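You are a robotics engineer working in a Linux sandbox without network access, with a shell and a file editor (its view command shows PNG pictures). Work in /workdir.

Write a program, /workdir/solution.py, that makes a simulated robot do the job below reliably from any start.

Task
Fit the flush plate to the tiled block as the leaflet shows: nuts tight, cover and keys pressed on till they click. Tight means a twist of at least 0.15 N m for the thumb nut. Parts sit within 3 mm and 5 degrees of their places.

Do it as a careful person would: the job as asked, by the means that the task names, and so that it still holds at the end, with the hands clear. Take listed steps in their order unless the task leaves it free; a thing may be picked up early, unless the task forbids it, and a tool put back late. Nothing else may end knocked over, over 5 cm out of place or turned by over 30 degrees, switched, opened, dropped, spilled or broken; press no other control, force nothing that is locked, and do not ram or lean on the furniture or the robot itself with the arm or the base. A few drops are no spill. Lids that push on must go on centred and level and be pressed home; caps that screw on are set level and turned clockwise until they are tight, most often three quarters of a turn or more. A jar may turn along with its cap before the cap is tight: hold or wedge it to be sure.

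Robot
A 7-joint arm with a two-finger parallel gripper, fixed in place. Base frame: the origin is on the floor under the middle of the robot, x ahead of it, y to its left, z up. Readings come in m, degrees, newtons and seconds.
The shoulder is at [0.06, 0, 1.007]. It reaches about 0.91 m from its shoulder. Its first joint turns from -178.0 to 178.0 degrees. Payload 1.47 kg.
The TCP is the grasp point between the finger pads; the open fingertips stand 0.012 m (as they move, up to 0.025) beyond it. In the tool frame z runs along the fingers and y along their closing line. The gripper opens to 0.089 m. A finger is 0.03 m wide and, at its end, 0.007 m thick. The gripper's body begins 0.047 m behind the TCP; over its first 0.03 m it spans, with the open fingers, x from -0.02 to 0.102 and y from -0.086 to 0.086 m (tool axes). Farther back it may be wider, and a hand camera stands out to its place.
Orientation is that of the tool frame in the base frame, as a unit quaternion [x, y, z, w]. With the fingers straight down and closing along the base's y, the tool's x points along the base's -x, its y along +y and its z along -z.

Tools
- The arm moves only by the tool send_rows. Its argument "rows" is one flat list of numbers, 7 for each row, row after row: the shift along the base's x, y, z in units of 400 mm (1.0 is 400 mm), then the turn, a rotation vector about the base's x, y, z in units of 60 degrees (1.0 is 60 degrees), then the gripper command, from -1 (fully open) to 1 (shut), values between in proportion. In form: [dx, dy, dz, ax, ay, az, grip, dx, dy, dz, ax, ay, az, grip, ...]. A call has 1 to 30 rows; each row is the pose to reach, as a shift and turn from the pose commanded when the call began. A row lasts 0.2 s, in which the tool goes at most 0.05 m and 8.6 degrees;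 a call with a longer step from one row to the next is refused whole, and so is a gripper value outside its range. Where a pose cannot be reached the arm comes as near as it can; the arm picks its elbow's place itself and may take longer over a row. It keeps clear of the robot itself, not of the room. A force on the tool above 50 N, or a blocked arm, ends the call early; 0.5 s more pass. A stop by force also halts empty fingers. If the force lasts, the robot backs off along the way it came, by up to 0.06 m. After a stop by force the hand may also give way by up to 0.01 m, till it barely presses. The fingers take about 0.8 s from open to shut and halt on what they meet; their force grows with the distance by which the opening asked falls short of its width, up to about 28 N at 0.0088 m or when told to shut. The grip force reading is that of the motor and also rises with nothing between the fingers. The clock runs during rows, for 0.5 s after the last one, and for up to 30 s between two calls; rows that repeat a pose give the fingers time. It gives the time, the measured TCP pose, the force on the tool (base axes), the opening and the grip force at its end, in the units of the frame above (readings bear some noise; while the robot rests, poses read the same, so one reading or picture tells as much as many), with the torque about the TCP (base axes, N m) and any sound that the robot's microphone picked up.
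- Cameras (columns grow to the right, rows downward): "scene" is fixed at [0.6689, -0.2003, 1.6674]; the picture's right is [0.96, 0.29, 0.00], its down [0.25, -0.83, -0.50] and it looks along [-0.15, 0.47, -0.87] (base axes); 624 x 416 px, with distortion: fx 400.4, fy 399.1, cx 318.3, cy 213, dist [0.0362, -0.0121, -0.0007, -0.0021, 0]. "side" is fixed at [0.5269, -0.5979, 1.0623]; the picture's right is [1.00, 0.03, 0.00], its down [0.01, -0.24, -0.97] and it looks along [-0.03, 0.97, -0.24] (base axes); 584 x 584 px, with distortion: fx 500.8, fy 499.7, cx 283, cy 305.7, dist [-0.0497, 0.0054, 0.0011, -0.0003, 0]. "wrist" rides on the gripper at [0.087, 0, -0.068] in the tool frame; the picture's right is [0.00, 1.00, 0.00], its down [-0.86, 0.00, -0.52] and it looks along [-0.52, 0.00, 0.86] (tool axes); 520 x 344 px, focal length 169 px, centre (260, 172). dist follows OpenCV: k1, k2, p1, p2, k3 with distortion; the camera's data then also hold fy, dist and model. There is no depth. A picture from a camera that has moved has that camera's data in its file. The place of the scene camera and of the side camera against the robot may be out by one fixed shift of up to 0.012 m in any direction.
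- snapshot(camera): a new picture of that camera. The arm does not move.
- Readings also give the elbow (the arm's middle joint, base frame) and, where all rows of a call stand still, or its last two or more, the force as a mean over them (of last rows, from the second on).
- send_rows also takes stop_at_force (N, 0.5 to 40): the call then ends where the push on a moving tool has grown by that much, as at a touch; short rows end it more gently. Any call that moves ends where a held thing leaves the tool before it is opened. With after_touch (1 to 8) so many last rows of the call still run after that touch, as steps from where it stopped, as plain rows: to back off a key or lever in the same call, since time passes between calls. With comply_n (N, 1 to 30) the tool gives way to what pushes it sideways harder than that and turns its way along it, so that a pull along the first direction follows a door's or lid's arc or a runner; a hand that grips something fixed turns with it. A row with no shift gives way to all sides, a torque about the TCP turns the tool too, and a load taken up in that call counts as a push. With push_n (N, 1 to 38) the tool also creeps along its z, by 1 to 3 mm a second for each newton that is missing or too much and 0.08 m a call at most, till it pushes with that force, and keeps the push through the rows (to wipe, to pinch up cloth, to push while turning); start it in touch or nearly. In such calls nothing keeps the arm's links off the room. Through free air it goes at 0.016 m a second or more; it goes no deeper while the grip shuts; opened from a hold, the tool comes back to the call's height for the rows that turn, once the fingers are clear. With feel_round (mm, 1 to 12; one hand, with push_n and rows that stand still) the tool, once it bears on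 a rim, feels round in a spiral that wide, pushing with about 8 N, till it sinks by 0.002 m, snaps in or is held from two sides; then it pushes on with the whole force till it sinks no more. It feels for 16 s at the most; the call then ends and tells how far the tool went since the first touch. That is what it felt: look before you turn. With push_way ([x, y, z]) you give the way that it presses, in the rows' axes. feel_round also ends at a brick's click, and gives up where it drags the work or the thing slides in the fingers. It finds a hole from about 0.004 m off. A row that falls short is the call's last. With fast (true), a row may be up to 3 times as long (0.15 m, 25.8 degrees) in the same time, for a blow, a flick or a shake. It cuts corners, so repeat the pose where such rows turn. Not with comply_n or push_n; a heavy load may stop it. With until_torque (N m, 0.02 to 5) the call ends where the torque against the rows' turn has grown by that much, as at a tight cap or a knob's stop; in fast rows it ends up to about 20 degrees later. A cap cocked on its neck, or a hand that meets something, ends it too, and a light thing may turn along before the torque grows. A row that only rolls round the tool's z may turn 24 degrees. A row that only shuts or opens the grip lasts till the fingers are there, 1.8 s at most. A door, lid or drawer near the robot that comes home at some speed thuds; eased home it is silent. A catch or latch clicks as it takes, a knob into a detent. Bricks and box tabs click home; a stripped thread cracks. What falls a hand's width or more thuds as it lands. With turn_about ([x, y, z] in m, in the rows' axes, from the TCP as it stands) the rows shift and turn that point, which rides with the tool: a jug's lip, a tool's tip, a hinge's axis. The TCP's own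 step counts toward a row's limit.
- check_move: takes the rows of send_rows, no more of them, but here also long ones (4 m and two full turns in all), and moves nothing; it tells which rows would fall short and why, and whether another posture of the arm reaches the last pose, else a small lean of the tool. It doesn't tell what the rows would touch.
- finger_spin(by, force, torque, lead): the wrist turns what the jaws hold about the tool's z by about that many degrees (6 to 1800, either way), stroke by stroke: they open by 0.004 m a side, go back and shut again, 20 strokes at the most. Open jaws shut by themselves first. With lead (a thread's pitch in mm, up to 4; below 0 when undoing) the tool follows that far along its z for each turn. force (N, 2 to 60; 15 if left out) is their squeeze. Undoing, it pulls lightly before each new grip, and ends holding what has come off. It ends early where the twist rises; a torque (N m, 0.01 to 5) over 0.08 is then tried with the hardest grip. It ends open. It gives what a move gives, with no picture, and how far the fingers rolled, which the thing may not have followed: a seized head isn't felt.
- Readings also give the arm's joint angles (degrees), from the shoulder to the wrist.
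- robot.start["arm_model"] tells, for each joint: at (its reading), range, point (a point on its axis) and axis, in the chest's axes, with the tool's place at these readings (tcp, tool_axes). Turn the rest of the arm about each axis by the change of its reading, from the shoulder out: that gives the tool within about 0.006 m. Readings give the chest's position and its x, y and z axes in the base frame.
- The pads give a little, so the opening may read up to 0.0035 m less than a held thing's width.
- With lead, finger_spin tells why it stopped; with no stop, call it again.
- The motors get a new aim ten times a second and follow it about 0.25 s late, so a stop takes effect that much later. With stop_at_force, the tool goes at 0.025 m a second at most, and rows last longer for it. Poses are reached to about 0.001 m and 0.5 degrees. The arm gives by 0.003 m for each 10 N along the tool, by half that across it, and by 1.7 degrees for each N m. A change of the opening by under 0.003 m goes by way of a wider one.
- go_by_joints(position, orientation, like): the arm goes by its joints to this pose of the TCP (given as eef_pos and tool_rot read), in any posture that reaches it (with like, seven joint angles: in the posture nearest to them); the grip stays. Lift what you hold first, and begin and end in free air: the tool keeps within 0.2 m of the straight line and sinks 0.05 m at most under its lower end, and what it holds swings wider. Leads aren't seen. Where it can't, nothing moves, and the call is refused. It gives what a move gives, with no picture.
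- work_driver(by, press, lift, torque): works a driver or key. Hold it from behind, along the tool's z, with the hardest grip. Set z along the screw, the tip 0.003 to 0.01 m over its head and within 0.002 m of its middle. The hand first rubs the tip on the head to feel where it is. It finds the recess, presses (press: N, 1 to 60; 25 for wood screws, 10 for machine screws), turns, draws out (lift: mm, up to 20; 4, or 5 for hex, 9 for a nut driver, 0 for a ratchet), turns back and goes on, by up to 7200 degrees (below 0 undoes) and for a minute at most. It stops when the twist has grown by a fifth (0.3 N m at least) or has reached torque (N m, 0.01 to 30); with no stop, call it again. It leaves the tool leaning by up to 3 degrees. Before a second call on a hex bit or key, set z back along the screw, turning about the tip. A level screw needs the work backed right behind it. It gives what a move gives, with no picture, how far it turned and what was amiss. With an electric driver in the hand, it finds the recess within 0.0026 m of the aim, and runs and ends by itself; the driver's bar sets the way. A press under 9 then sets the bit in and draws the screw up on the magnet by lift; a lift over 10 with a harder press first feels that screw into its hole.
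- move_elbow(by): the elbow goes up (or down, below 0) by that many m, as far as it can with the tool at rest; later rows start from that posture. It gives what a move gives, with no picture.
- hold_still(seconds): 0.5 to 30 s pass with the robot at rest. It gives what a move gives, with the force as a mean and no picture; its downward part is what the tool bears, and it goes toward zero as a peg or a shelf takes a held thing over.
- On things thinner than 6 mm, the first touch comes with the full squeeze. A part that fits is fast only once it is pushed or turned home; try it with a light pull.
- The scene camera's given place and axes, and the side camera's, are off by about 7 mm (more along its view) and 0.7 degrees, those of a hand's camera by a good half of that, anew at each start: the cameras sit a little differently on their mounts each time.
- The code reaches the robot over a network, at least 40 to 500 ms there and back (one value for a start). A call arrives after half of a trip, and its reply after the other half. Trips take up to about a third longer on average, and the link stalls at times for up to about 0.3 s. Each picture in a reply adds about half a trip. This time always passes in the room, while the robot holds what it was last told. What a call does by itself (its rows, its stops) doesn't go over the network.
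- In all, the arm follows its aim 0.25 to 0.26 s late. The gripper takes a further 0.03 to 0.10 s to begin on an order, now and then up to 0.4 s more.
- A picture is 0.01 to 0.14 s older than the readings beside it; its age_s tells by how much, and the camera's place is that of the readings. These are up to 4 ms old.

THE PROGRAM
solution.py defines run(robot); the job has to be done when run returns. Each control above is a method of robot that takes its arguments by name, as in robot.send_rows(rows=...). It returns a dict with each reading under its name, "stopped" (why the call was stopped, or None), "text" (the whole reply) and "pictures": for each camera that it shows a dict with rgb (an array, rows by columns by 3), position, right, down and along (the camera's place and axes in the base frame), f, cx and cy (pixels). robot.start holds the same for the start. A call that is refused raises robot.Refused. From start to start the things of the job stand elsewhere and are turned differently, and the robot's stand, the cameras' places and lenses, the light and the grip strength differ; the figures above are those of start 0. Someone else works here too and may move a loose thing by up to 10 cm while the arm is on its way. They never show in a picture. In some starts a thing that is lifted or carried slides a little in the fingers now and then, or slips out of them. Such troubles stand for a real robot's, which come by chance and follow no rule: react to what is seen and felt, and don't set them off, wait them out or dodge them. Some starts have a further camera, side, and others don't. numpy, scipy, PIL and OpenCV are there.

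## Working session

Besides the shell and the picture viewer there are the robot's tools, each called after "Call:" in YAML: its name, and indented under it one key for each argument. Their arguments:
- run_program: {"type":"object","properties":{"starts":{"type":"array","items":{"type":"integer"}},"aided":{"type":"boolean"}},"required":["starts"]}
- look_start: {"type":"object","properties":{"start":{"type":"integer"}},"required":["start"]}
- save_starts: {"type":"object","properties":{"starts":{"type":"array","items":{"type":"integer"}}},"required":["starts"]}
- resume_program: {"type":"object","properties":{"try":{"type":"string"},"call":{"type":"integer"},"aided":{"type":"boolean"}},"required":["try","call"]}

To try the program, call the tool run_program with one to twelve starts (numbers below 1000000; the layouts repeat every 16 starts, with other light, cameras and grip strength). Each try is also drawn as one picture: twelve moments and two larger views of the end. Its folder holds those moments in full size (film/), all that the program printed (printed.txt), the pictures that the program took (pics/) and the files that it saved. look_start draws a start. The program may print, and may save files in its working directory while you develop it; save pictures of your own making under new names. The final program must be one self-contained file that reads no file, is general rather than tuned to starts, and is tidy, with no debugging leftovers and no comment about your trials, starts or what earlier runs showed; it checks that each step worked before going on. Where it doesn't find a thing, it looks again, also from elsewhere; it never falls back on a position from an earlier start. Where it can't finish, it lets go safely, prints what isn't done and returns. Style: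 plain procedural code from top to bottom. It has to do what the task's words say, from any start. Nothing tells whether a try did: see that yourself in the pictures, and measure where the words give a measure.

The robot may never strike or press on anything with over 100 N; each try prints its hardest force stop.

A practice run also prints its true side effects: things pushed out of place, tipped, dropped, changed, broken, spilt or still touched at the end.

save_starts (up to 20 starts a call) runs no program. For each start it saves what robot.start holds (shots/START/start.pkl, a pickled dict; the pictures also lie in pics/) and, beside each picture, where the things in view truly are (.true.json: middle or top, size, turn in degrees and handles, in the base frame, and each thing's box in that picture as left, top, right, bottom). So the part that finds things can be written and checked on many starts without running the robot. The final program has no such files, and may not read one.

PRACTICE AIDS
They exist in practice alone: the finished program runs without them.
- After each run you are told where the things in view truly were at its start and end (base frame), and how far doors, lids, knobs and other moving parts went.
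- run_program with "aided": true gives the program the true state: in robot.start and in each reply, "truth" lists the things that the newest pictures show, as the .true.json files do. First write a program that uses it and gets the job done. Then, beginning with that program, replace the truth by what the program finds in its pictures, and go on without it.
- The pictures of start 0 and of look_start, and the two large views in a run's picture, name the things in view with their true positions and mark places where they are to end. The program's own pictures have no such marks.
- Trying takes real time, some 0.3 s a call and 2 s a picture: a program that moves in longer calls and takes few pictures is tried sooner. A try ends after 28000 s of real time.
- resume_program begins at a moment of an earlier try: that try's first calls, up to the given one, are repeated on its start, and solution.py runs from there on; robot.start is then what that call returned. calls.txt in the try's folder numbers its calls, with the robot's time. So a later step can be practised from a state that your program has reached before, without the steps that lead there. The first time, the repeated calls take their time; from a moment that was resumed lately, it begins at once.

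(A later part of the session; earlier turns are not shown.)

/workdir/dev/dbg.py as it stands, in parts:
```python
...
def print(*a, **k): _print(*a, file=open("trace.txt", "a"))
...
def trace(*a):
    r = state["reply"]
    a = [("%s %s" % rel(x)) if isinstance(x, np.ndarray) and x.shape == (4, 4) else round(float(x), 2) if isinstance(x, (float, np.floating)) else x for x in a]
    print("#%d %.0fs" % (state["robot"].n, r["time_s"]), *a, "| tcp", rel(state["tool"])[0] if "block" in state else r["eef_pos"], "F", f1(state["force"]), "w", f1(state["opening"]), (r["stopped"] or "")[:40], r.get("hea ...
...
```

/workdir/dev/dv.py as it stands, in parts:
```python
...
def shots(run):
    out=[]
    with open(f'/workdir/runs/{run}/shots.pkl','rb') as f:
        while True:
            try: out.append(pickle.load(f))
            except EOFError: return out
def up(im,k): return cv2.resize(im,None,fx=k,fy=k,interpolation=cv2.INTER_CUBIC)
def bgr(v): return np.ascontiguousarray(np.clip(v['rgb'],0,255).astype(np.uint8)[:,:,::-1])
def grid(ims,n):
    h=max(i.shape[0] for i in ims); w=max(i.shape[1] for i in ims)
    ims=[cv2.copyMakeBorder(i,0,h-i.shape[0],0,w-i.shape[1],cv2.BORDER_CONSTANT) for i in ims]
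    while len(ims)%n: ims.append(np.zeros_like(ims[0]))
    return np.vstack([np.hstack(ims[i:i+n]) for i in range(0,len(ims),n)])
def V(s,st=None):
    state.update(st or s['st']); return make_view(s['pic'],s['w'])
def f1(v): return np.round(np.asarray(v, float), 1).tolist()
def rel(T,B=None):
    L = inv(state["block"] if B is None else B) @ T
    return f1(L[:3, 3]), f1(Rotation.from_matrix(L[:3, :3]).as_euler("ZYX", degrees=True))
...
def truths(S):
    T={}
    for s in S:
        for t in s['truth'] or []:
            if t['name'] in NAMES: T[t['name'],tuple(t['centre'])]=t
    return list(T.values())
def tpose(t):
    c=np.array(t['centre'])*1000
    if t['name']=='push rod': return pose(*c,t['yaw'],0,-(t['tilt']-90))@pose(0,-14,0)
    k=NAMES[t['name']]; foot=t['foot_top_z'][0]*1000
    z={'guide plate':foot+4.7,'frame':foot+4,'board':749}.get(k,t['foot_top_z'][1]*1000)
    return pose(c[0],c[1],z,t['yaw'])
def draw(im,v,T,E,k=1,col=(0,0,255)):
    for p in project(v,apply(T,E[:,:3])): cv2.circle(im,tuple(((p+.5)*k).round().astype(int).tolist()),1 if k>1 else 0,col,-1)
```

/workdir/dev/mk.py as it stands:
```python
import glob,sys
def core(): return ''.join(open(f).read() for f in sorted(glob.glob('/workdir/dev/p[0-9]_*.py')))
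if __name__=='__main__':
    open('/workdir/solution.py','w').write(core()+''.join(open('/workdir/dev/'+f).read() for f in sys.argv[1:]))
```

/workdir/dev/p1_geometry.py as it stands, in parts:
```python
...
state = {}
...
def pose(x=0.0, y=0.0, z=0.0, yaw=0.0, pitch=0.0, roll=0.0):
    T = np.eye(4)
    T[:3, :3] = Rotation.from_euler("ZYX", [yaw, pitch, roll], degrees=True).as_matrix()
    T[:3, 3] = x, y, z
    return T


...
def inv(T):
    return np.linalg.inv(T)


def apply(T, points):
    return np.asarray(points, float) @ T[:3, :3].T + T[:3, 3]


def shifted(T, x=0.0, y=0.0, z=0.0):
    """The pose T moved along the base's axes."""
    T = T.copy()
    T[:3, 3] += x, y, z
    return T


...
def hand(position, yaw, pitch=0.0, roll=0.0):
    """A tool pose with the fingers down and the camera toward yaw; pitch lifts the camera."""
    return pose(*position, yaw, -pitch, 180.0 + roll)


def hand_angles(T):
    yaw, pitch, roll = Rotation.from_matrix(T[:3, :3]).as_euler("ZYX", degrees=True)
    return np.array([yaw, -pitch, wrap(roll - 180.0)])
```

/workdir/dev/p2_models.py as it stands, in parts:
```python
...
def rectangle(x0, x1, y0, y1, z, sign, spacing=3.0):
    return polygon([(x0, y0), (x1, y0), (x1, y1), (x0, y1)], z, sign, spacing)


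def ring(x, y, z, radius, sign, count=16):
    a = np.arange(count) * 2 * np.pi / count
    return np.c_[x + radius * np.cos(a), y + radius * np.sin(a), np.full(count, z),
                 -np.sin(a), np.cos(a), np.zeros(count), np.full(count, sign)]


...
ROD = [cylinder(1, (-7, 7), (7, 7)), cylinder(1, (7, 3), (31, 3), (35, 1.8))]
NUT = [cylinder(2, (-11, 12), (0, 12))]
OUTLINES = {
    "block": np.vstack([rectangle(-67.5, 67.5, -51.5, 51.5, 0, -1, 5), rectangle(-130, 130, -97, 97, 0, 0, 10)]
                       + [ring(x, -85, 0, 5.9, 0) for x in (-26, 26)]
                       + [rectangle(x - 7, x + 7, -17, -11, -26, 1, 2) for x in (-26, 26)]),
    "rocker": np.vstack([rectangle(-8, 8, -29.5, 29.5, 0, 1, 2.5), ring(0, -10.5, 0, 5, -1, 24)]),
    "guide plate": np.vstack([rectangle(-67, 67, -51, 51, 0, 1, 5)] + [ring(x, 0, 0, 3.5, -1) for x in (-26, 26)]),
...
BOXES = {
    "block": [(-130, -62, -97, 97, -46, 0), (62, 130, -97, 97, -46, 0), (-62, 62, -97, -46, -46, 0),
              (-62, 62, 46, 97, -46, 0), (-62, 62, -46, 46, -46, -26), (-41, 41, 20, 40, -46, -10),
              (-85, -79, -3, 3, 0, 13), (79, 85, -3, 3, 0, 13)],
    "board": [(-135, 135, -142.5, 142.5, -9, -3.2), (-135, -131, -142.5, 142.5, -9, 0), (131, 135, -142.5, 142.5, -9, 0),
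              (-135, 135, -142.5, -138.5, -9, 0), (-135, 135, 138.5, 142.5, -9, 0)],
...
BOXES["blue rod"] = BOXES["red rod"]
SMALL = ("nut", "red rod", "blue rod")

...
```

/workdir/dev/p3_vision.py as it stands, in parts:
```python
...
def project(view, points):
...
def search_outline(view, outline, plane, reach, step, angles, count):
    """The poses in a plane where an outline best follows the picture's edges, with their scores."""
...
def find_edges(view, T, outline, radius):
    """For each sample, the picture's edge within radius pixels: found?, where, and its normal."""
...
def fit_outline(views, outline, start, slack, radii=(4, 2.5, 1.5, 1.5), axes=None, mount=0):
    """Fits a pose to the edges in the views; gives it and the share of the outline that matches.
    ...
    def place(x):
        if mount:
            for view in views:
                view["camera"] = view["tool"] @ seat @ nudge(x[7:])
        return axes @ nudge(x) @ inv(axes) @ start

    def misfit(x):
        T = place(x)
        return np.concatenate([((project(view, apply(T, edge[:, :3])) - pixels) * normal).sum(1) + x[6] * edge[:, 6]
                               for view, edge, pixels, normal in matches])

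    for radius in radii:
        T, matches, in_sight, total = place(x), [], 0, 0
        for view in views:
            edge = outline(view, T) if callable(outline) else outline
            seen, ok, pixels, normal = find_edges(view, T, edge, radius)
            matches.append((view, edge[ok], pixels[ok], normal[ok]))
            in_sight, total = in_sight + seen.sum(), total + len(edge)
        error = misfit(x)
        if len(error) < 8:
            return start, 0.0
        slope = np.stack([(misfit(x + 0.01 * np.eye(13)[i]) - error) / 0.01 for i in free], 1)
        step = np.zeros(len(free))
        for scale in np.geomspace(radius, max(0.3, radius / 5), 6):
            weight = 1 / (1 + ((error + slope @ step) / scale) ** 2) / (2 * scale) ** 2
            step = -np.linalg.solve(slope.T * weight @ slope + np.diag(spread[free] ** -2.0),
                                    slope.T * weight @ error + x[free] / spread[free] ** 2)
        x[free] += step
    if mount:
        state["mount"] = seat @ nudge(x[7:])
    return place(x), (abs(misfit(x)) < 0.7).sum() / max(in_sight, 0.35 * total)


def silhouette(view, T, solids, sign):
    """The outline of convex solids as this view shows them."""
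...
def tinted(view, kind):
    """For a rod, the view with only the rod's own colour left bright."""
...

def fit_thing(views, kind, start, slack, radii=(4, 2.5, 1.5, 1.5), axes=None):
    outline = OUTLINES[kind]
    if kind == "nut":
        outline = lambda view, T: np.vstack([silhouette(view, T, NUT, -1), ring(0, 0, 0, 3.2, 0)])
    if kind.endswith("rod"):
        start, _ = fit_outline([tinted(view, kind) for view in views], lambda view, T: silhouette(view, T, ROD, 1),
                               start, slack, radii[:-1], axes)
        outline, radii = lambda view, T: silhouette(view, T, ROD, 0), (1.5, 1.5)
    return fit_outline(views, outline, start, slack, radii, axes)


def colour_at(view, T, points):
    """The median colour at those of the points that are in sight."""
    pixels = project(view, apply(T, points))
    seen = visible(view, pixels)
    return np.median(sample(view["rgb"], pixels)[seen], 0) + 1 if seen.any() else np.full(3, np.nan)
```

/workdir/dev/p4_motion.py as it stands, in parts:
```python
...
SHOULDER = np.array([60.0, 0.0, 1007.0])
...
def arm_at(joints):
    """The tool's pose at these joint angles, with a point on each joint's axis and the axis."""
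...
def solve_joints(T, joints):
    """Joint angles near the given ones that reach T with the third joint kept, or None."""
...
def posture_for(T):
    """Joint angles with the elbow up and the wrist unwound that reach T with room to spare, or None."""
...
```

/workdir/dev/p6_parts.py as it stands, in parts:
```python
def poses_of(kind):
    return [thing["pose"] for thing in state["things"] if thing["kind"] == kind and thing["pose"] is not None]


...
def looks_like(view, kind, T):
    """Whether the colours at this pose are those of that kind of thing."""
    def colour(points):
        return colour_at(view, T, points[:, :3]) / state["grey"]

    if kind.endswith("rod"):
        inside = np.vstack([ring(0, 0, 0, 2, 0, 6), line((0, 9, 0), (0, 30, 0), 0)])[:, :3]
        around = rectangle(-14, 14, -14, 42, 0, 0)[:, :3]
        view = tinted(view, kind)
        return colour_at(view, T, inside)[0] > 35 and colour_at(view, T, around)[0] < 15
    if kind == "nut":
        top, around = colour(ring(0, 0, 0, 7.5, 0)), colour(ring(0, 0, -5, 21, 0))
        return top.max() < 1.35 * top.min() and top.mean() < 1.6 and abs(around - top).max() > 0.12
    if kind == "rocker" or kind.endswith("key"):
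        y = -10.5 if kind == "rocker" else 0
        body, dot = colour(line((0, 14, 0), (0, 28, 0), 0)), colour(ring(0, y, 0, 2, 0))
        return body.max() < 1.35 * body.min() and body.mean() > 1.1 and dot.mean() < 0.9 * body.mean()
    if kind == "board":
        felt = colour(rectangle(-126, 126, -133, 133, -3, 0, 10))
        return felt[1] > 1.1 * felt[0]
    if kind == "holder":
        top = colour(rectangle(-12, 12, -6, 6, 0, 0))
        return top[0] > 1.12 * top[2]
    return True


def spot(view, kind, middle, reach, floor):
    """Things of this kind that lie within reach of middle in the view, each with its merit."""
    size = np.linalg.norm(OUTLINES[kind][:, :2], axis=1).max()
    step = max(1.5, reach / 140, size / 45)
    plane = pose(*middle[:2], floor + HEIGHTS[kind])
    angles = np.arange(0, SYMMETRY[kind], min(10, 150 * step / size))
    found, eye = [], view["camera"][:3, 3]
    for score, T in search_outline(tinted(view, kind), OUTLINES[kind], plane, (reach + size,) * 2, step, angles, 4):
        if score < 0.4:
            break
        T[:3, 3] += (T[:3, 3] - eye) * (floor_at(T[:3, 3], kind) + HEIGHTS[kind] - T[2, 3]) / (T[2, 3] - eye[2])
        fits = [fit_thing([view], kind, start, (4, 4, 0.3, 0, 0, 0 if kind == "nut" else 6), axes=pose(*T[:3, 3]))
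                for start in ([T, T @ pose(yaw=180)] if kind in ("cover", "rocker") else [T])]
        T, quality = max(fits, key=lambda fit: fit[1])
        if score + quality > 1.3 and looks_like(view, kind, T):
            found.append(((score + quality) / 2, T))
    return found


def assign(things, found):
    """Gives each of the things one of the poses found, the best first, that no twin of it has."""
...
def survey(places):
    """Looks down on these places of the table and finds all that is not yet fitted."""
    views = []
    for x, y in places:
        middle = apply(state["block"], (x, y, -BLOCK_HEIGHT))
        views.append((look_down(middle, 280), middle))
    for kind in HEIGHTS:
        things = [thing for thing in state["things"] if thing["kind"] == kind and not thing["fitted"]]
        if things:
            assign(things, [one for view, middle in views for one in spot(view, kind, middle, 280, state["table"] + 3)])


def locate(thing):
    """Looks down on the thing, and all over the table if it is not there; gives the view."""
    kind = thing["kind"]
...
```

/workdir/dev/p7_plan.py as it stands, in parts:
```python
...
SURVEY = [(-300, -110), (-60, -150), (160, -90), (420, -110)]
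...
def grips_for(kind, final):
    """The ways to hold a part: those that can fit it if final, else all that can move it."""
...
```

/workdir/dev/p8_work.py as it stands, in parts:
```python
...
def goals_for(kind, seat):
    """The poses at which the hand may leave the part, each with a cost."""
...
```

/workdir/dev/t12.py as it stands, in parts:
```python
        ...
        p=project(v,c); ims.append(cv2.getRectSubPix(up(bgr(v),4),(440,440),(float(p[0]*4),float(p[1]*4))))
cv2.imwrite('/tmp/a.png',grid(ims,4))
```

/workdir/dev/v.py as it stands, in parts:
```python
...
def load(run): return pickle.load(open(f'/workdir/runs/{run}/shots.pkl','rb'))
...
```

```bash
cd /workdir/runs; cat > ../dev/tr.sh <<'E'
#!/bin/bash
# tr.sh run pattern n : trace lines from the first match on
sed -n "/$2/,\$p" /workdir/runs/$1/trace.txt | head -${3:-20} | sed 's/ | tcp/ |/; s/\.0\([],]\)/\1/g; s/, /,/g' | cut -c1-${4:-210}
E
chmod +x ../dev/tr.sh; for s in 16 17 19; do echo == $s; ../dev/tr.sh 023_start$s "locate red rod" 16; done
```

```text
== 16
#183 558s locate red rod [489.4,-98.8,-39.2] [-3.8,-0,-0.1] 2 0.92 | [459.8,-127,78.1] F [0.4,-0.4,-0.3] w 88.7  
#186 564s refit red rod [489.2,-98.8,-37.9] [-4.1,-0,-1.8] 0.88 0.76 | [488.4,-105.6,12] F [-0.3,0.7,-0.1] w 25.5  
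#186 564s plan True 20.62 6 [-90,-18,0] [0,-6,22.9] [-25.6,0.3,31] [-178.7,0,-90] | [488.4,-105.6,12] F [-0.3,0.7,-0.1] w 25.5  
#190 569s down [488.7,-104.8,-15] [-94.1,18,-180] | [487.8,-105.2,-14.2] F [-0.2,0.7,0.1] w 25.5  
#192 570s hold q 0.69 shift [-0.4,0,7] turn [-0,-1.2,-0.1] TRUE [-0.2,0.2,1.5] tilt 91 | [488.8,-105.5,-14.1] F [-0,-0.1,0.2] w 13.3  
#197 581s hold q 0.74 shift [-1.1,-0,1.3] turn [0,2.5,0] TRUE [-0.8,0,-0] tilt 5 | [-25.6,-22.3,48.5] F [-0.5,-0.6,-0.8] w 13.3  
#200 584s lowered [-27,0.2,29] [-178.6,0,-90.1] | [-26.4,-23.6,35.7] F [0.3,0.2,0.3] w 13.3  
#208 594s measured red rod [-25.8,0.1,4.5] [-0.1,1.5,-84.1] 0.75 off [-0.3,2.5,-0.2] 0 6.09 | [-7.3,-23.4,60.8] F [-0.6,-0.4,0.2] w 88.6  
   truth push rod [-25.5,-0.8,-7.2] yaw -163.9 tilt 0 z [-28,14]
#210 596s locate red rod [-25.9,0.1,4] [-0,1.6,-84.2] 1 0.84 | [-24.4,-38,75.4] F [-1,0,-0.4] w 88.6  
#210 596s TROUBLE there is no way to grip the red rod | [-24.4,-38,75.4] F [-1,0,-0.4] w 88.6  
   truth push rod [-25.5,-0.8,-7.2] yaw -163.9 tilt 0 z [-28,14]
   truth push rod [477.5,-181.8,-39.2] yaw -126.9 tilt 91 z [-47,-31]
#215 609s locate red rod [-26.2,0.1,3.5] [-0.1,1.5,-84.3] 1 0.82 | [-24.4,-37.7,78.5] F [-0.6,-0.5,-0.2] w 88.6  
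#215 609s TROUBLE there is no way to grip the red rod | [-24.4,-37.7,78.5] F [-0.6,-0.5,-0.2] w 88.6  
   truth push rod [-25.5,-0.8,-7.2] yaw -163.9 tilt 0 z [-28,14]
== 17
#156 526s locate red rod [308.5,-111.8,-33.5] [81.9,0,-0.1] 2 0.92 | [277,-136.2,76.5] F [0,0.9,0.4] w 88.5  
#160 533s refit red rod [308.7,-111.6,-32.4] [82.4,0,-2.1] 0.94 0.94 | [314.4,-112.5,18.5] F [-0.3,-0.3,0.2] w 25.9  
#160 533s plan True 20.29 6 [-90,-18,0] [0,-6,22.9] [-26.2,-0.1,27] [139.4,0,-90] | [314.4,-112.5,18.5] F [-0.3,-0.3,0.2] w 25.9  
#163 538s down [314.7,-112.4,-9.5] [-7.6,18,180] | [314.8,-112.2,-9.9] F [0.1,-0.4,0.1] w 25.9  
#165 539s hold q 0.78 shift [0.6,0,-0.7] turn [-0,1.3,-0] TRUE [0.1,0.4,0.8] tilt 91 | [314.7,-112.3,-9.9] F [0.2,-0.2,-0] w 13.4  
#167 544s TROUBLE it found no way there; nothing moved | [-41.7,-17.5,98.7] F [-0.7,-0.3,0.1] w 13.4  
   truth push rod [294.7,-110,-33.1] yaw 81.8 tilt 91 z [-41,-24]
   truth push rod [463.4,-194.5,-39.1] yaw 10.8 tilt 91 z [-47,-31]
#171 551s set down [309.3,-111.1,-32.5] [82.3,-0.3,0.1] | [315.3,-112,-10] F [-0.6,0.6,0.3] w 13.4 stopped in row 7: the force on the tool  
#176 557s locate red rod [309.1,-111.9,-32.5] [82.3,0,-0.1] 2 0.93 | [278,-135.3,77.2] F [0.5,0.3,0] w 88.9  
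#178 560s refit red rod [309.3,-111.4,-31.9] [82.6,0,-2.2] 0.89 0.83 | [314.9,-113,18.4] F [-0.7,0,-0.2] w 25.4  
#178 560s plan True 20.28 6 [-90,-18,0] [0,-6,22.9] [-26.2,-0.1,27] [139.4,0,-90] | [314.9,-113,18.4] F [-0.7,0,-0.2] w 25.4  
#181 564s down [315.2,-112.1,-9.1] [-7.4,18,180] | [314.8,-112.4,-8.9] F [0.7,0.6,-0.3] w 25.4  
#183 565s hold q 0.76 shift [-0.2,-0,0.5] turn [0,0.8,0.1] TRUE [-0.2,0.3,1.5] tilt 91 | [314.8,-112.4,-8.8] F [-0.3,0.2,-0.3] w 13.5  
#185 569s TROUBLE it found no way there; nothing moved | [-41.1,-17.3,99.1] F [0.5,1,0.1] w 13.5  
   truth push rod [294.7,-110,-33.1] yaw 81.8 tilt 91 z [-40,-25]
== 19
#170 566s locate red rod [442.5,-145.3,-39.1] [3.9,-0,-0.1] 2 0.8 | [413.6,-174,76.4] F [0.3,1.2,0.4] w 88.5  
#172 572s refit red rod [442.9,-145.1,-38.9] [4.9,0,-1.8] 0.79 0.78 | [443.1,-150,12.6] F [-0.4,-1,-0.2] w 26.2  
#172 572s plan True 20.32 6 [-90,-18,0] [0,-6,22.9] [-25.7,-0.3,31] [-178.7,0,-90] | [443.1,-150,12.6] F [-0.4,-1,-0.2] w 26.2  
#177 579s down [443.4,-151.1,-16] [-85.1,18,180] | [443.6,-151,-8.8] F [-0.4,-0.4,0.9] w 26.2 stopped in row 2: the force on the tool  
#177 579s TROUBLE the fingers met something beside the red rod | [443.6,-151,-8.8] F [-0.4,-0.4,0.9] w 26.2 stopped in row 2: the force on the tool  
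   truth push rod [441.5,-131.3,-39.2] yaw 5.1 tilt 91 z [-47,-31]
   truth push rod [491.7,-86.6,-39.2] yaw -165.9 tilt 91 z [-47,-31]
#182 588s locate red rod [443,-145.7,-39] [4.8,0,-0.1] 2 0.81 | [415.4,-172.4,75.8] F [-0.1,0.4,-0.8] w 88.5  
#184 594s refit red rod [442.8,-145.6,-38.7] [4.8,0,-1.8] 0.81 0.78 | [443.6,-152.6,12.1] F [0.6,0.5,-0.9] w 26.0  
#184 594s plan True 20.32 6 [-90,-18,0] [0,-6,22.9] [-25.7,-0.3,31] [-178.7,0,-90] | [443.6,-152.6,12.1] F [0.6,0.5,-0.9] w 26.0  
#188 599s down [443.4,-151.6,-15.8] [-85.2,18,180] | [443.7,-151.5,-8.8] F [0.1,0,0.1] w 26.0 stopped in row 2: the force on the tool  
#188 599s TROUBLE the fingers met something beside the red rod | [443.7,-151.5,-8.8] F [0.1,0,0.1] w 26.0 stopped in row 2: the force on the tool  
   truth push rod [441.5,-131.3,-39.2] yaw 5.1 tilt 91 z [-47,-31]
   truth push rod [491.6,-86.6,-39.2] yaw -165.9 tilt 91 z [-47,-31]
#193 608s locate red rod [443.1,-145.8,-38.8] [4.8,0,-0.1] 2 0.81 | [414.8,-173.1,76.4] F [-0.7,-0.4,0.8] w 88.8  
#195 614s refit red rod [443,-145.6,-38.7] [4.8,0,-2.1] 0.83 0.84 | [442.8,-150.4,12.1] F [1.5,-0.1,0.4] w 26.1  
```

```bash
cd /workdir/runs; for s in 24 29; do echo == $s; ../dev/tr.sh 023_start$s "locate red rod" 5; done; echo == 20; grep -B3 -A8 "TROUBLE the arm" 023_start20/trace.txt | sed 's/ | tcp/ |/; s/\.0\([],]\)/\1/g; s/, /,/g' | cut -c1-220; grep -h spun 023_start*/trace.txt | sed 's/ | tcp/ |/; s/\.0\([],]\)/\1/g; s/, /,/g' | cut -c1-140 | head -14; grep -A1 -B3 "TROUBLE.*nut" 023_start19/trace.txt | cut -c1-220
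```

```text
== 24
#163 522s locate red rod [140.1,55.6,-39] [-29,0,0] 1 0.66 | [138.6,17.8,75.2] F [-0.2,0.3,0.6] w 88.9  
#165 528s refit red rod [140.2,55.2,-43] [-28.4,-0,-2.7] 0.38 0.07 | [151.4,55.1,18.6] F [0.4,-0.7,0.8] w 30.1  
#165 528s TROUBLE the red rod is not where it was | [151.4,55.1,18.6] F [0.4,-0.7,0.8] w 30.1  
   truth push rod [146.7,66.9,-38.5] yaw 155.6 tilt 91 z [-47,-31]
   truth push rod [392.5,-100.9,-32.5] yaw -119.4 tilt 91 z [-41,-25]
== 29
#177 570s locate red rod [144.4,76.4,-39] [-77.7,0,0] 1 0.41 | [133.7,40.7,75.4] F [0.8,0.3,-0.2] w 89.1  
#177 570s TROUBLE there is no way to grip the red rod | [133.7,40.7,75.4] F [0.8,0.3,-0.2] w 89.1  
   truth push rod [157,79.5,-33.7] yaw -82.9 tilt 104 z [-49,-20]
   truth push rod [138.2,-85.3,-38.7] yaw 175.1 tilt 91 z [-47,-31]
#182 584s locate red rod [144.3,76.4,-39] [-77.4,-0,0] 2 0.8 | [132.7,38,76.5] F [1.4,0,-0.2] w 89.1  
== 20
#75 135s plan True 8.14 6 [-90,-0,0] [0,0,26.5] [-0,0,-0.2] [180,0,0] | [-360.5,-116.3,18.9] F [0.3,0.8,0.4] w 22.4  
#79 142s down [-358.9,-116.9,-9] [88.5,0,180] | [-358.5,-117.4,-8.9] F [-0.4,0.2,-0.4] w 22.4  
#81 144s hold q 1.0 shift [-0.1,0.2,0.3] turn [0.1,-0.1,0] TRUE [-0.2,-0.1,-0.4] tilt 0 | [-358.4,-116.9,-8.2] F [0,-0.1,-0] w 10.0  
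#83 148s TROUBLE the arm did not get where it was sent (stopped in row 7: the held thing left the tool; the commanded pose is now the measured one) | [-208.6,-68.6,60] F [4.1,-3.3,0.4] w 0.2 stopped in row 7: the held th
   truth guide plate [-358.7,-116.9,-31.9] yaw -1.9 tilt 0 z [-40,-24]
#87 153s locate guide plate [-353.5,-116.1,-35.7] [178.3,0,0] 1 0.05 | [-209.5,-109,76.9] F [0.7,0.1,0.9] w 88.4  
#89 156s locate guide plate [-353.3,-116.3,-35.9] [178.4,-0,0] 2 1.0 | [-333,-146.6,76.1] F [-0.2,-0.5,0.7] w 88.4  
#92 160s refit guide plate [-353.4,-116.6,-35.7] [178.3,-0.2,-0.2] 1.0 1.0 | [-351.4,-115.3,17.4] F [-0.6,-0.7,-0.1] w 22.0  
#92 160s plan True 8.13 6 [-90,-0,0] [0,0,26.5] [-0,0,-0.2] [180,0,0] | [-351.4,-115.3,17.4] F [-0.6,-0.7,-0.1] w 22.0  
#95 165s down [-353.4,-116.6,-9.2] [88.3,0,180] | [-352.8,-116.9,-9.1] F [0.2,0.9,-0.1] w 22.0  
#97 167s hold q 1.0 shift [-0.2,0.3,0.2] turn [-0.1,-0.1,0.1] TRUE [0.5,0,-0.5] tilt 0 | [-352.7,-116.7,-8.8] F [-0.2,0,-0] w 9.7  
#100 172s hold q 1.0 shift [-0.3,0.3,0.3] turn [-0.1,-0,0.1] TRUE [-0.4,0.3,-0.5] tilt 0 | [1.4,0.5,38.6] F [-0.2,0.7,-0.5] w 9.7  
#136 243s spun 1080.0 [-135,-0.6,0.1] 175.4 | [-82.2,0.3,36] F [0.2,-0,-0.6] w 34.7  
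#137 311s spun 1080.0 [-135.1,-0.8,0.5] 175.2 | [-82.6,-0.4,33.8] F [-0.2,-0.4,-0] w 34.7  
#138 331s spun 2.0 [29,0.8,-0.6] 26.0 | [-82.5,0,33.8] F [0.2,-0.2,0.1] w 34.7 the twist at the wrist rose to the torqu 
#139 342s spun 2.0 [24,0.9,-0.3] 30.5 | [-82.1,0.5,33.6] F [-0,-0,0.2] w 34.7 the twist at the wrist rose to the torqu 
#174 452s spun 1080.0 [-150.5,-0.6,-0.5] 175.7 | [82,-0.1,33] F [0,0,0] w 35.7  
#175 520s spun 1080.0 [-150.9,-0.7,0.4] 175.7 | [80.7,0.6,30.3] F [0.2,-0.1,-0] w 34.4  
#176 540s spun 11.0 [2.4,0.7,0.2] 35.6 | [82,0.3,30] F [-0,-0.1,0] w 34.4 the twist at the wrist rose to the torqu 
#177 551s spun 1.0 [1.5,0.8,0.1] 36.5 | [82,0.3,30.2] F [0.1,0.1,0.1] w 34.4 the twist at the wrist rose to the torqu 
#124 227s spun 1020.0 [-149.6,0,-0.4] 146.1 | [-82,0.3,34.5] F [-0.2,0,-0.2] w 35.7  
#125 295s spun 1090.0 [-160.1,-0.4,0.4] 156.1 | [-82.5,0.3,31.3] F [0.1,0.2,0.2] w 34.2  
#126 317s spun 55.0 [10.1,0.4,-0.3] -12.7 | [-82.5,0.8,31.2] F [-0.2,-0,0.3] w 34.2 the twist at the wrist rose to the torqu 
#127 329s spun 2.0 [6.1,0.5,-0.1] -8.8 | [-82.5,1.2,31.7] F [-0.2,-0,-0.2] w 34.2 the twist at the wrist rose to the torqu 
#147 413s spun 1040.0 [175,0.2,0.1] 155.0 | [81.7,0.4,34.8] F [0.1,-0.1,-0.2] w 36.9  
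#148 473s spun 900.0 [174.8,0,-0.3] 152.6 | [82.1,-0.3,31.4] F [-0.1,-0.1,0.2] w 36.9  
#138 365s refit nut [292.3, -187.2, -34.9] [45.1, -0.6, 0.4] 0.97 0.96 | tcp [292.6, -186.1, 9.0] F [0.4, 0.5, 0.6] w 35.6  
#138 365s plan True 8.01 6 [15.0, -0.0, 0.0] [0.0, 0.0, 15.9] [82.0, 0.0, 21.0] [60.0, 0.0, 0.0] | tcp [292.6, -186.1, 9.0] F [0.4, 0.5, 0.6] w 35.6  
#142 371s down [292.3, -187.2, -19.0] [60.1, 0.0, 180.0] | tcp [293.1, -186.5, -13.9] F [0.1, -0.3, 0.9] w 35.6 stopped in row 2: the force on the tool  
#142 371s TROUBLE the fingers met something beside the nut | tcp [293.1, -186.5, -13.9] F [0.1, -0.3, 0.9] w 35.6 stopped in row 2: the force on the tool  
   truth thumb nut [-82.7, -0.1, 8.9] yaw -48.9 tilt 0 z [4.0, 15.0]
```

```bash
cd /workdir/runs; for s in 16 17 19 20 24 29; do grep survey: 023_start$s/trace.txt | cut -c1-130; grep survey: 023_start$s/trace.txt | grep -o "[a-z ]* None"; done; grep -B2 -A1 REFUSED 023_start17/log.txt | sed 's/elbow.*//' | cut -c1-420 | head -4; cd ../dev; cat > t14.py <<'E'
from dv import *
ims=[]
for run,ns in (('023_start24',(163,165)),('023_start29',(177,182)),('023_start16',(192,197,204,208,210))):
    for s in shots(run):
        if s['n'] in ns or (run.endswith('16') and 200<s['n']<208):
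            v=V(s); th=[t for t in state['things'] if t['kind']=='red rod'][0]
            c=(state['tool']@state['held'][1] if state['held'] else th['pose'])[:3,3]
            p=project(v,c); im=cv2.getRectSubPix(up(bgr(v),3),(450,450),(float(p[0]*3),float(p[1]*3))); cv2.putText(im,'%s %d'%(run[-2:],s['n']),(3,16),0,.6,(0,255,255),1); ims.append(im)
cv2.imwrite('/tmp/a.png',grid(ims,4)[:900])
E
python3 t14.py
```

```text
survey: board [-296.0, -8.5, -37.2]; board [295.2, -19.7, -37.2]; holder [380.0, -64.5, -10.3]; rocker [-199.7, -54.0, -24.4]; roc
survey: board [-289.7, -13.3, -37.2]; board [295.5, -20.3, -37.1]; holder [380.0, -67.1, -10.2]; rocker [-200.7, -169.9, -30.0]; r
survey: board [-306.2, -22.4, -37.2]; board None; holder [379.1, -62.7, -15.9]; rocker [-74.6, -188.0, -30.0]; rocker [-191.2, -13
 board None
survey: board [-298.5, -37.6, -37.3]; board [295.3, -19.6, -37.2]; holder [380.2, -64.2, -10.3]; rocker [-250.9, -118.0, -24.5]; r
survey: board [-320.3, -45.7, -37.2]; board [297.0, -25.3, -37.0]; holder [381.1, -71.7, -10.2]; rocker [-86.3, -165.5, -30.0]; ro
survey: board [-296.2, -4.0, -37.3]; board [295.2, -19.2, -37.2]; holder [380.7, -64.3, -10.3]; rocker [-314.3, -193.6, -30.0]; ro
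#167 send_rows {'rows': 14} [red rod]
   time_s: 543.5 | eef_pos: [0.4725, -0.0634, 0.8848] | tool_rot: [0.997, -0.079, -0.001, 0.0] | force: [-0.7, -0.3, 0.1] | torque: [-0.03, -0.01, 0.0] | width: 0.0134 | grasp_force: 27.4 | joint angles: [-25.4, -3.6, 16.6, 135.3, 1.3, 48.2, -0.8] | 
REFUSED go_by_joints it found no way there; nothing moved
#168 hold_still {'seconds': 0.5} [red rod]
```

View /tmp/a.png

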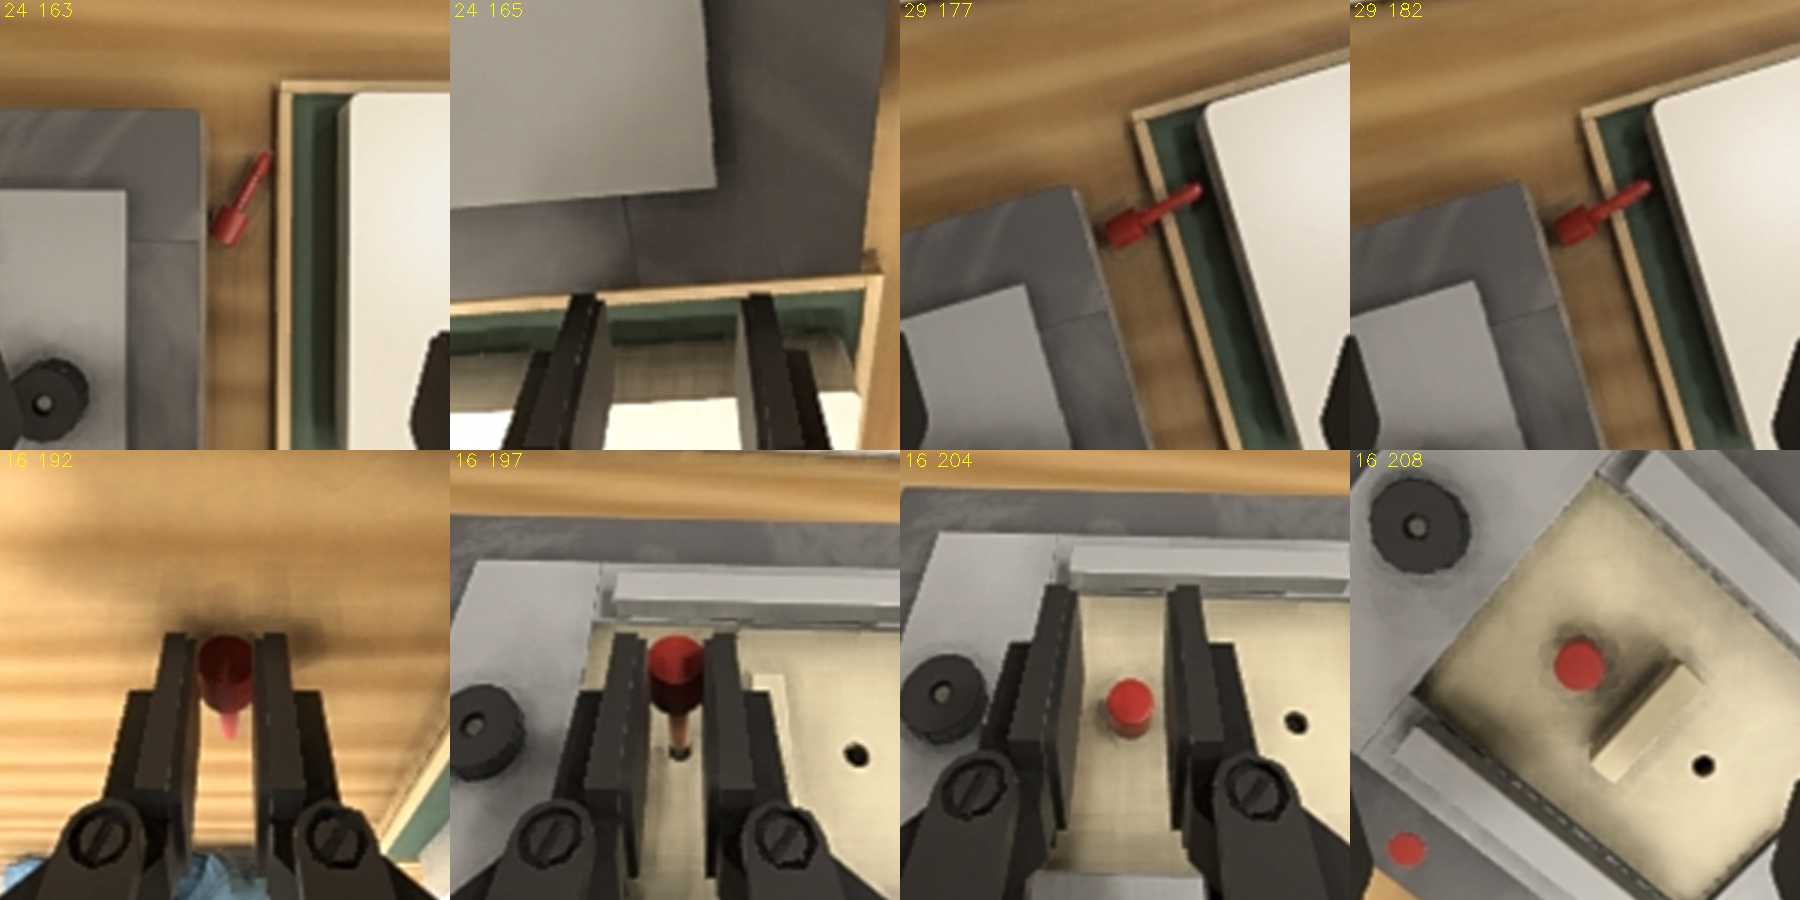

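```bash
cd /workdir/dev; ls ../runs/023_start17 | tr '\n' ' '; cat > t15.py <<'E'
from dv import *
S=shots('023_start17'); s=[s for s in S if s['n']==165][0]; state.update(s['st'])
seat=state['block']@pose(-26,0,7,roll=-90)
for g in grips_for('red rod',True):
  for goal,e in goals_for('red rod',seat)[1:15:3]:
    T=shifted(goal@g['pose'],z=16+55); j=posture_for(T)
    if goal is not None: print(f1(hand_angles(T)),f1(T[:3,3]),None if j is None else (f1(j),f1(arm_at(j)[1][5])))
S=[s for s in shots('023_start19') if s['tag'] is None][-4:]
ims=[]
for s,(x,y) in zip(S,SURVEY):
    v=V(s); state['things']=[]; mid=apply(state['block'],(x,y,-46)); kind='board'
    size = np.linalg.norm(OUTLINES[kind][:, :2], axis=1).max(); step = max(1.5, 280 / 140, size / 45)
    F=search_outline(v,OUTLINES[kind],pose(*mid[:2],752),(280+size,)*2,step,np.arange(0,180,min(10,150*step/size)),2)
    im=bgr(v)
    for sc,T in F:
        T[2,3]=749; T2,q=fit_thing([v],kind,T,(4,4,.3,0,0,6),axes=pose(*T[:3,3])); print(x,round(sc,2),round(q,2),rel(T2),looks_like(v,kind,T2)); draw(im,v,T2,OUTLINES[kind])
    ims.append(im)
cv2.imwrite('/tmp/a.png',grid(ims,4))
E
python3 t15.py
```

```text
calls.txt film film.png log.txt pics printed.txt shots.pkl solution.py state_step0_20.pkl state_step1_41.pkl state_step2_65.pkl state_step3_88.pkl state_step4_109.pkl state_step5_131.pkl state_step6_154.pkl trace.txt [-10.5, 78.0, -0.0] [468.3, -75.5, 892.0] None
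[4.5, 78.0, 0.0] [468.0, -81.2, 892.0] None
[-25.5, 78.0, -0.0] [470.1, -70.0, 892.0] None
[19.5, 78.0, 0.0] [469.2, -86.8, 892.0] None
[-40.5, 78.0, -0.0] [473.2, -65.2, 892.0] None
[-10.5, 72.0, -0.0] [467.5, -75.3, 890.2] None
[4.5, 72.0, 0.0] [467.2, -81.3, 890.2] None
[-25.5, 72.0, -0.0] [469.3, -69.6, 890.2] None
[19.5, 72.0, 0.0] [468.4, -87.1, 890.2] ([-45.9, 27.8, 0.0, 156.6, -64.2, -73.8, -4.1], [223.3, -168.3, 894.4])
[-40.5, 72.0, -0.0] [472.6, -64.6, 890.2] ([24.9, 27.8, 0.0, 156.6, 64.2, -73.8, 4.1], [272.7, 98.8, 894.4])
[-10.5, 66.0, 0.0] [466.9, -75.2, 885.5] None
[4.5, 66.0, 0.0] [466.6, -81.3, 885.5] None
[-25.5, 66.0, 0.0] [468.8, -69.4, 885.5] None
[19.5, 66.0, 0.0] [467.9, -87.3, 885.5] ([-46.3, 22.2, 0.0, 157.2, -66.0, -65.8, 0.6], [226.6, -173.7, 916.6])
[-40.5, 66.0, -0.0] [472.2, -64.3, 885.5] ([25.3, 22.2, 0.0, 157.2, 66.0, -65.8, -0.6], [277.7, 102.7, 916.6])
[-10.5, 60.0, 0.0] [466.7, -75.2, 886.8] None
[4.5, 60.0, 0.0] [466.4, -81.3, 886.8] None
[-25.5, 60.0, 0.0] [468.6, -69.3, 886.8] None
[19.5, 60.0, 0.0] [467.7, -87.4, 886.8] ([-46.2, 15.8, 0.0, 156.8, -69.9, -57.2, 8.1], [234.4, -181.4, 945.1])
[-40.5, 60.0, 0.0] [472.0, -64.1, 886.8] ([25.2, 15.8, 0.0, 156.8, 69.9, -57.2, -8.1], [287.8, 107.1, 945.1])
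-300 0.72 0.94 ([-306.2, -22.3, -37.4], [178.2, 0.0, 0.0]) False
-300 0.63 0.26 ([-279.3, -26.2, -37.2], [85.2, 0.0, 0.0]) False
-60 0.58 0.92 ([-306.7, -21.5, -37.3], [178.1, 0.0, 0.0]) True
-60 0.56 0.7 ([-307.6, -44.2, -37.3], [178.0, 0.0, 0.0]) False
160 0.68 0.64 ([295.8, -18.9, -37.3], [-180.0, 0.0, 0.0]) True
160 0.55 0.21 ([34.2, 21.7, -37.2], [86.0, 0.0, 0.0]) False
420 0.66 0.63 ([293.8, -17.8, -37.2], [-179.9, 0.0, 0.0]) True
420 0.56 0.54 ([536.0, -72.5, -37.2], [-180.0, 0.0, 0.0]) False
```

View /tmp/a.png

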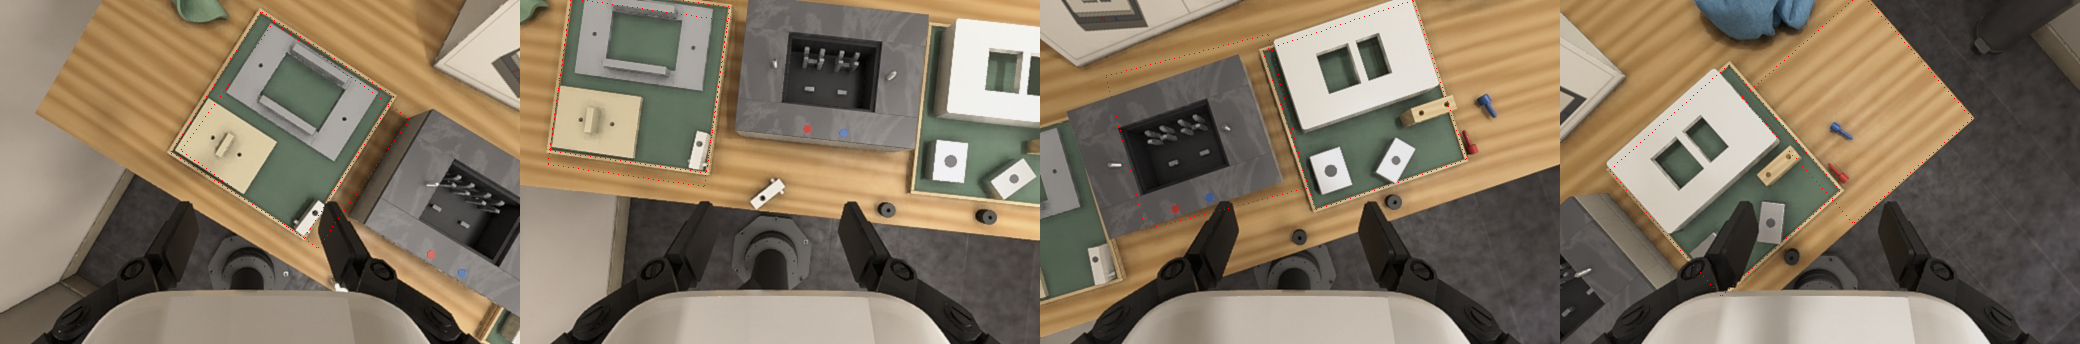

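```bash
cd /workdir/dev; cat > t16.py <<'E'
from dv import *
S=shots('023_start17'); s=[s for s in S if s['n']==165][0]; state.update(s['st'])
for r in (400,500,580,640):
  for off in (30,50,70,90,110):
    P=np.array([60+r,0,850.]); j=posture_for(hand(P,off)); out=[]
    for p in range(0,73,6):
        j=solve_joints(hand(P,off,p),j.copy()) if j is not None else None
        if j is not None: out.append(j.copy())
    if j is None: print(r,off,'lost'); continue
    out=np.array(out); print(r,off,j.round(),'min j6',out[:,5].min().round(),'maxstep',abs(np.diff(out,axis=0)).max().round(),'wrist',np.linalg.norm(arm_at(j)[1][5]-SHOULDER).round())
E
python3 t16.py; grep -h "joint angles" ../runs/023_start16/log.txt | sed -n '150,175p' | sed 's/.*time_s: \([0-9.]*\).*joint angles: \(\[[^]]*\]\).*/\1 \2/' | tr '\n' ';'
```

```text
400 30 [ -23.   -1.    0.  163.  121.   62. -165.] min j6 16.0 maxstep 21.0 wrist 225.0
400 50 [ -31.    8.    0.  152.   92.   70. -159.] min j6 30.0 maxstep 13.0 wrist 283.0
400 70 [ -33.   18.    0.  138.   71.   79. -155.] min j6 38.0 maxstep 10.0 wrist 353.0
400 90 [ -30.   27.    0.  122.   55.   89. -153.] min j6 41.0 maxstep 9.0 wrist 424.0
400 110 [ -26.   36.    0.  105.   42.  100. -154.] min j6 41.0 maxstep 8.0 wrist 490.0
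500 30 [ -16.   12.    0.  145.  126.   57. -161.] min j6 17.0 maxstep 20.0 wrist 316.0
500 50 [ -23.   19.    0.  135.   97.   66. -153.] min j6 31.0 maxstep 12.0 wrist 365.0
500 70 [ -26.   29.    0.  120.   76.   78. -148.] min j6 42.0 maxstep 9.0 wrist 432.0
500 90 [ -25.   39.    0.  101.   59.   91. -145.] min j6 46.0 maxstep 8.0 wrist 505.0
500 110 [ -22.   52.    0.   78.   47.  107. -144.] min j6 46.0 maxstep 7.0 wrist 575.0
580 30 [ -12.   22.    0.  130.  127.   53. -157.] min j6 19.0 maxstep 19.0 wrist 389.0
580 50 [ -19.   29.    0.  120.   99.   64. -147.] min j6 35.0 maxstep 12.0 wrist 433.0
580 70 [ -22.   39.    0.  103.   77.   77. -141.] min j6 47.0 maxstep 8.0 wrist 498.0
580 90 [ -22.   52.    0.   80.   62.   94. -136.] min j6 53.0 maxstep 7.0 wrist 571.0
580 110 [ -21.   74.    0.   40.   54.  116. -129.] min j6 53.0 maxstep 8.0 wrist 642.0
640 30 [ -10.   30.    0.  117.  126.   49. -152.] min j6 21.0 maxstep 18.0 wrist 444.0
640 50 [ -16.   37.    0.  107.   98.   62. -141.] min j6 38.0 maxstep 11.0 wrist 485.0
640 70 [ -20.   47.    0.   88.   77.   77. -134.] min j6 53.0 maxstep 8.0 wrist 548.0
640 90 [ -21.   65.    0.   57.   64.   97. -127.] min j6 60.0 maxstep 7.0 wrist 621.0
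640 110 lost
586.5 [44.2, 41.2, 2.5, 137.8, 0.2, -71.0, -1.8];588.2 [43.5, 29.3, 3.0, 142.4, 0.2, -64.0, -1.6];591.5 [47.7, 22.4, -1.6, 95.8, 0.7, 61.9, -0.2];593.6 [29.4, 20.8, 12.7, 116.6, 19.4, 30.1, -61.2];595.7 [55.3, 13.3, -7.4, 134.1, 12.1, 1.7, -9.6];605.6 [55.3, 13.3, -7.4, 134.0, 12.1, 1.8, -9.7];606.4 [55.3, 13.3, -7.4, 134.0, 12.1, 1.8, -9.7];607.9 [58.5, 9.1, -11.4, 133.5, 7.8, 6.6, -6.1];608.7 [54.8, 12.8, -7.0, 133.7, 12.3, 2.9, -9.9];618.8 [54.8, 12.9, -7.0, 133.6, 12.3, 2.9, -9.9];619.5 [54.8, 12.9, -7.0, 133.6, 12.3, 2.9, -9.9];621.1 [57.6, 8.8, -10.5, 133.2, 8.1, 7.4, -6.4];621.9 [55.1, 13.1, -7.1, 134.5, 11.5, 1.4, -9.1];
```

```bash
cd /workdir/dev; python3 - <<'E'
s=open('p3_vision.py').read()
a=s.index('def fit_thing'); b=s.index('def colour_at')
s=s[:a]+'''def in_sight(eye, points, kind):
    """Which points of a thing of this kind are not hidden from the eye by a larger thing."""
    larger = [(state["block"], "block")] + [(T, other) for other in LARGE if other != kind for T in poses_of(other)]
    clear = np.ones(len(points), bool)
    for T, other in larger:
        start, end = apply(inv(T), points), apply(inv(T), eye)
        for x0, x1, y0, y1, _, top in BOXES[other]:
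            x, y, _ = (start + (end - start) * (top - start[:, 2:]) / (end[2] - start[:, 2:])).T
            clear &= ~((start[:, 2] < top - 2) & (x0 < x) & (x < x1) & (y0 < y) & (y < y1))
    return clear


def fit_thing(views, kind, start, slack, radii=(4, 2.5, 1.5, 1.5), axes=None):
    def outline(view, T, sign=0):
        edge = OUTLINES[kind]
        if kind == "nut":
            edge = np.vstack([silhouette(view, T, NUT, -1), ring(0, 0, 0, 3.2, 0)])
        if kind.endswith("rod"):
            edge = silhouette(view, T, ROD, sign)
        return edge[in_sight(view["camera"][:3, 3], apply(T, edge[:, :3]), kind)]

    if kind.endswith("rod"):
        start, _ = fit_outline([tinted(view, kind) for view in views], functools.partial(outline, sign=1),
                               start, slack, radii[:-1], axes)
        radii = (1.5, 1.5)
    return fit_outline(views, outline, start, slack, radii, axes)


'''+s[b:]
s=s.replace('''            seen, ok, pixels, normal = find_edges(view, T, edge, radius)
            matches.append((view, edge[ok], pixels[ok], normal[ok]))
            in_sight, total = in_sight + seen.sum(), total + len(edge)
        error = misfit(x)
        if len(error) < 8:
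            return start, 0.0
''','''            if len(edge):
                seen, ok, pixels, normal = find_edges(view, T, edge, radius)
                matches.append((view, edge[ok], pixels[ok], normal[ok]))
                shown, total = shown + seen.sum(), total + len(edge)
        if sum(len(match[1]) for match in matches) < 8:
            return start, 0.0
        error = misfit(x)
''').replace("T, matches, in_sight, total = place(x), [], 0, 0","T, matches, shown, total = place(x), [], 0, 0").replace("max(in_sight, 0.35 * total)","max(shown, 0.35 * total)")
open('p3_vision.py','w').write(s)
s=open('p2_models.py').read()
s=s.replace('SMALL = (','LARGE = ("holder", "cover", "frame", "guide plate")\nSMALL = (')
open('p2_models.py','w').write(s)
s=open('p6_parts.py').read()
s=s.replace('''        felt = colour(rectangle(-126, 126, -133, 133, -3, 0, 10))
        return felt[1] > 1.1 * felt[0]
''','''        inside, outside = (np.array([colour(point[None]) for point in rectangle(-x, x, -x - 7, x + 7, -3, 0, 25)]) for x in (124, 145))
        return np.mean(inside[:, 1] > 1.1 * inside[:, 0]) > 0.2 + 2 * np.mean(outside[:, 1] > 1.1 * outside[:, 0])
''')
s=s.replace('if score + quality > 1.3 and','if score + quality > (1.1 if kind == "board" else 1.3) and')
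s=s.replace('''            assign(things, [one for view, middle in views for one in spot(view, kind, middle, 280, state["table"] + 3)])
''','''            assign(things, [one for view, middle in views for one in spot(view, kind, middle, 280, state["table"] + 3)])
    for thing in state["things"][:3]:
        if thing["pose"] is not None:
            thing["pose"] = fit_thing([view for view, _ in views], thing["kind"], thing["pose"], (2, 2, 0.1, 0, 0, 1))[0]
''')
open('p6_parts.py','w').write(s)
E
cat > t17.py <<'E'
from dv import *
import copy
def trace(*a): pass
import dv; dv.trace=trace
for run in sorted(glob.glob('/workdir/runs/023_start*'))+['/workdir/runs/022_start18']:
    run=run.split('/')[-1]; S=[s for s in shots(run) if s['tag'] is None][-4:]; Vs=[V(s) for s in S]
    st=pickle.load(open(glob.glob('/workdir/runs/%s/state_step0_*'%run)[0],'rb')); state['grey']=st['grey']
    it=iter(Vs); dv.look_down=lambda *a: next(it)
    state['things']=[dict(kind=k,pose=None,fitted=False) for k in ("board","board","holder","cover")]
    t0=time.time(); survey(SURVEY)
    TT=[rel(tpose(t))[0] for t in truths(S) if 'board' in t['name']]
    print(run,[None if t['pose'] is None else rel(t['pose'])[0] for t in state['things'][:3]],TT,round(time.time()-t0))
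S=[s for s in shots('023_start16') if 200<s['n']<209]; Vs=[V(s) for s in S]
seat=state['block']@pose(-26,0,7,roll=-90)
for st in (seat,shifted(seat,z=4),shifted(seat,z=22)):
    T,q=fit_thing(Vs,'red rod',st,(2,4,2,.5,0,.5),(5,3,2,1.5,1.5)); print(rel(T),q)
E
python3 t17.py
```

```text
023_start16 [[-296.1, -8.4, -37.2], [295.0, -19.8, -37.2], [380.0, -64.6, -10.3]] [[-296.9, -7.8, -37.2], [295.0, -19.0, -37.2]] 5
023_start17 [[-289.9, -13.6, -37.2], [295.0, -20.6, -37.1], [380.1, -66.8, -10.2]] [[-290.5, -13.2, -37.1], [294.5, -20.9, -37.1]] 5
023_start19 [[-306.3, -22.2, -37.2], [294.8, -19.3, -37.1], [379.8, -64.1, -10.2]] [[-307.4, -22.3, -37.2], [294.4, -19.0, -37.2]] 5
023_start20 [[-298.4, -37.3, -37.3], [295.2, -19.7, -37.2], [380.1, -64.4, -10.3]] [[-299.1, -36.5, -36.9], [294.1, -19.0, -36.9]] 5
023_start24 [[-320.3, -46.1, -37.3], [295.9, -27.2, -37.0], [380.9, -72.1, -10.2]] [[-319.7, -45.5, -36.5], [296.4, -26.9, -36.5]] 5
023_start29 [[-296.1, -3.8, -37.3], [295.3, -19.2, -37.3], [380.4, -64.3, -10.4]] [[-296.5, -3.2, -36.8], [294.6, -18.9, -36.8]] 5
022_start18 [[-320.3, -21.7, -37.3], [294.9, -20.0, -37.3], [379.9, -64.8, -10.3]] [[-319.2, -21.7, -36.9], [296.0, -19.6, -36.9]] 5
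([-25.7, -0.5, 4.7], [-0.0, -0.0, -90.0]) 0.9565217391304348
([-25.7, -0.5, 4.7], [-0.0, -0.0, -90.0]) 0.9565217391304348
([-25.0, -0.5, 22.5], [-0.0, 0.2, -90.1]) 0.41379310344827586
```

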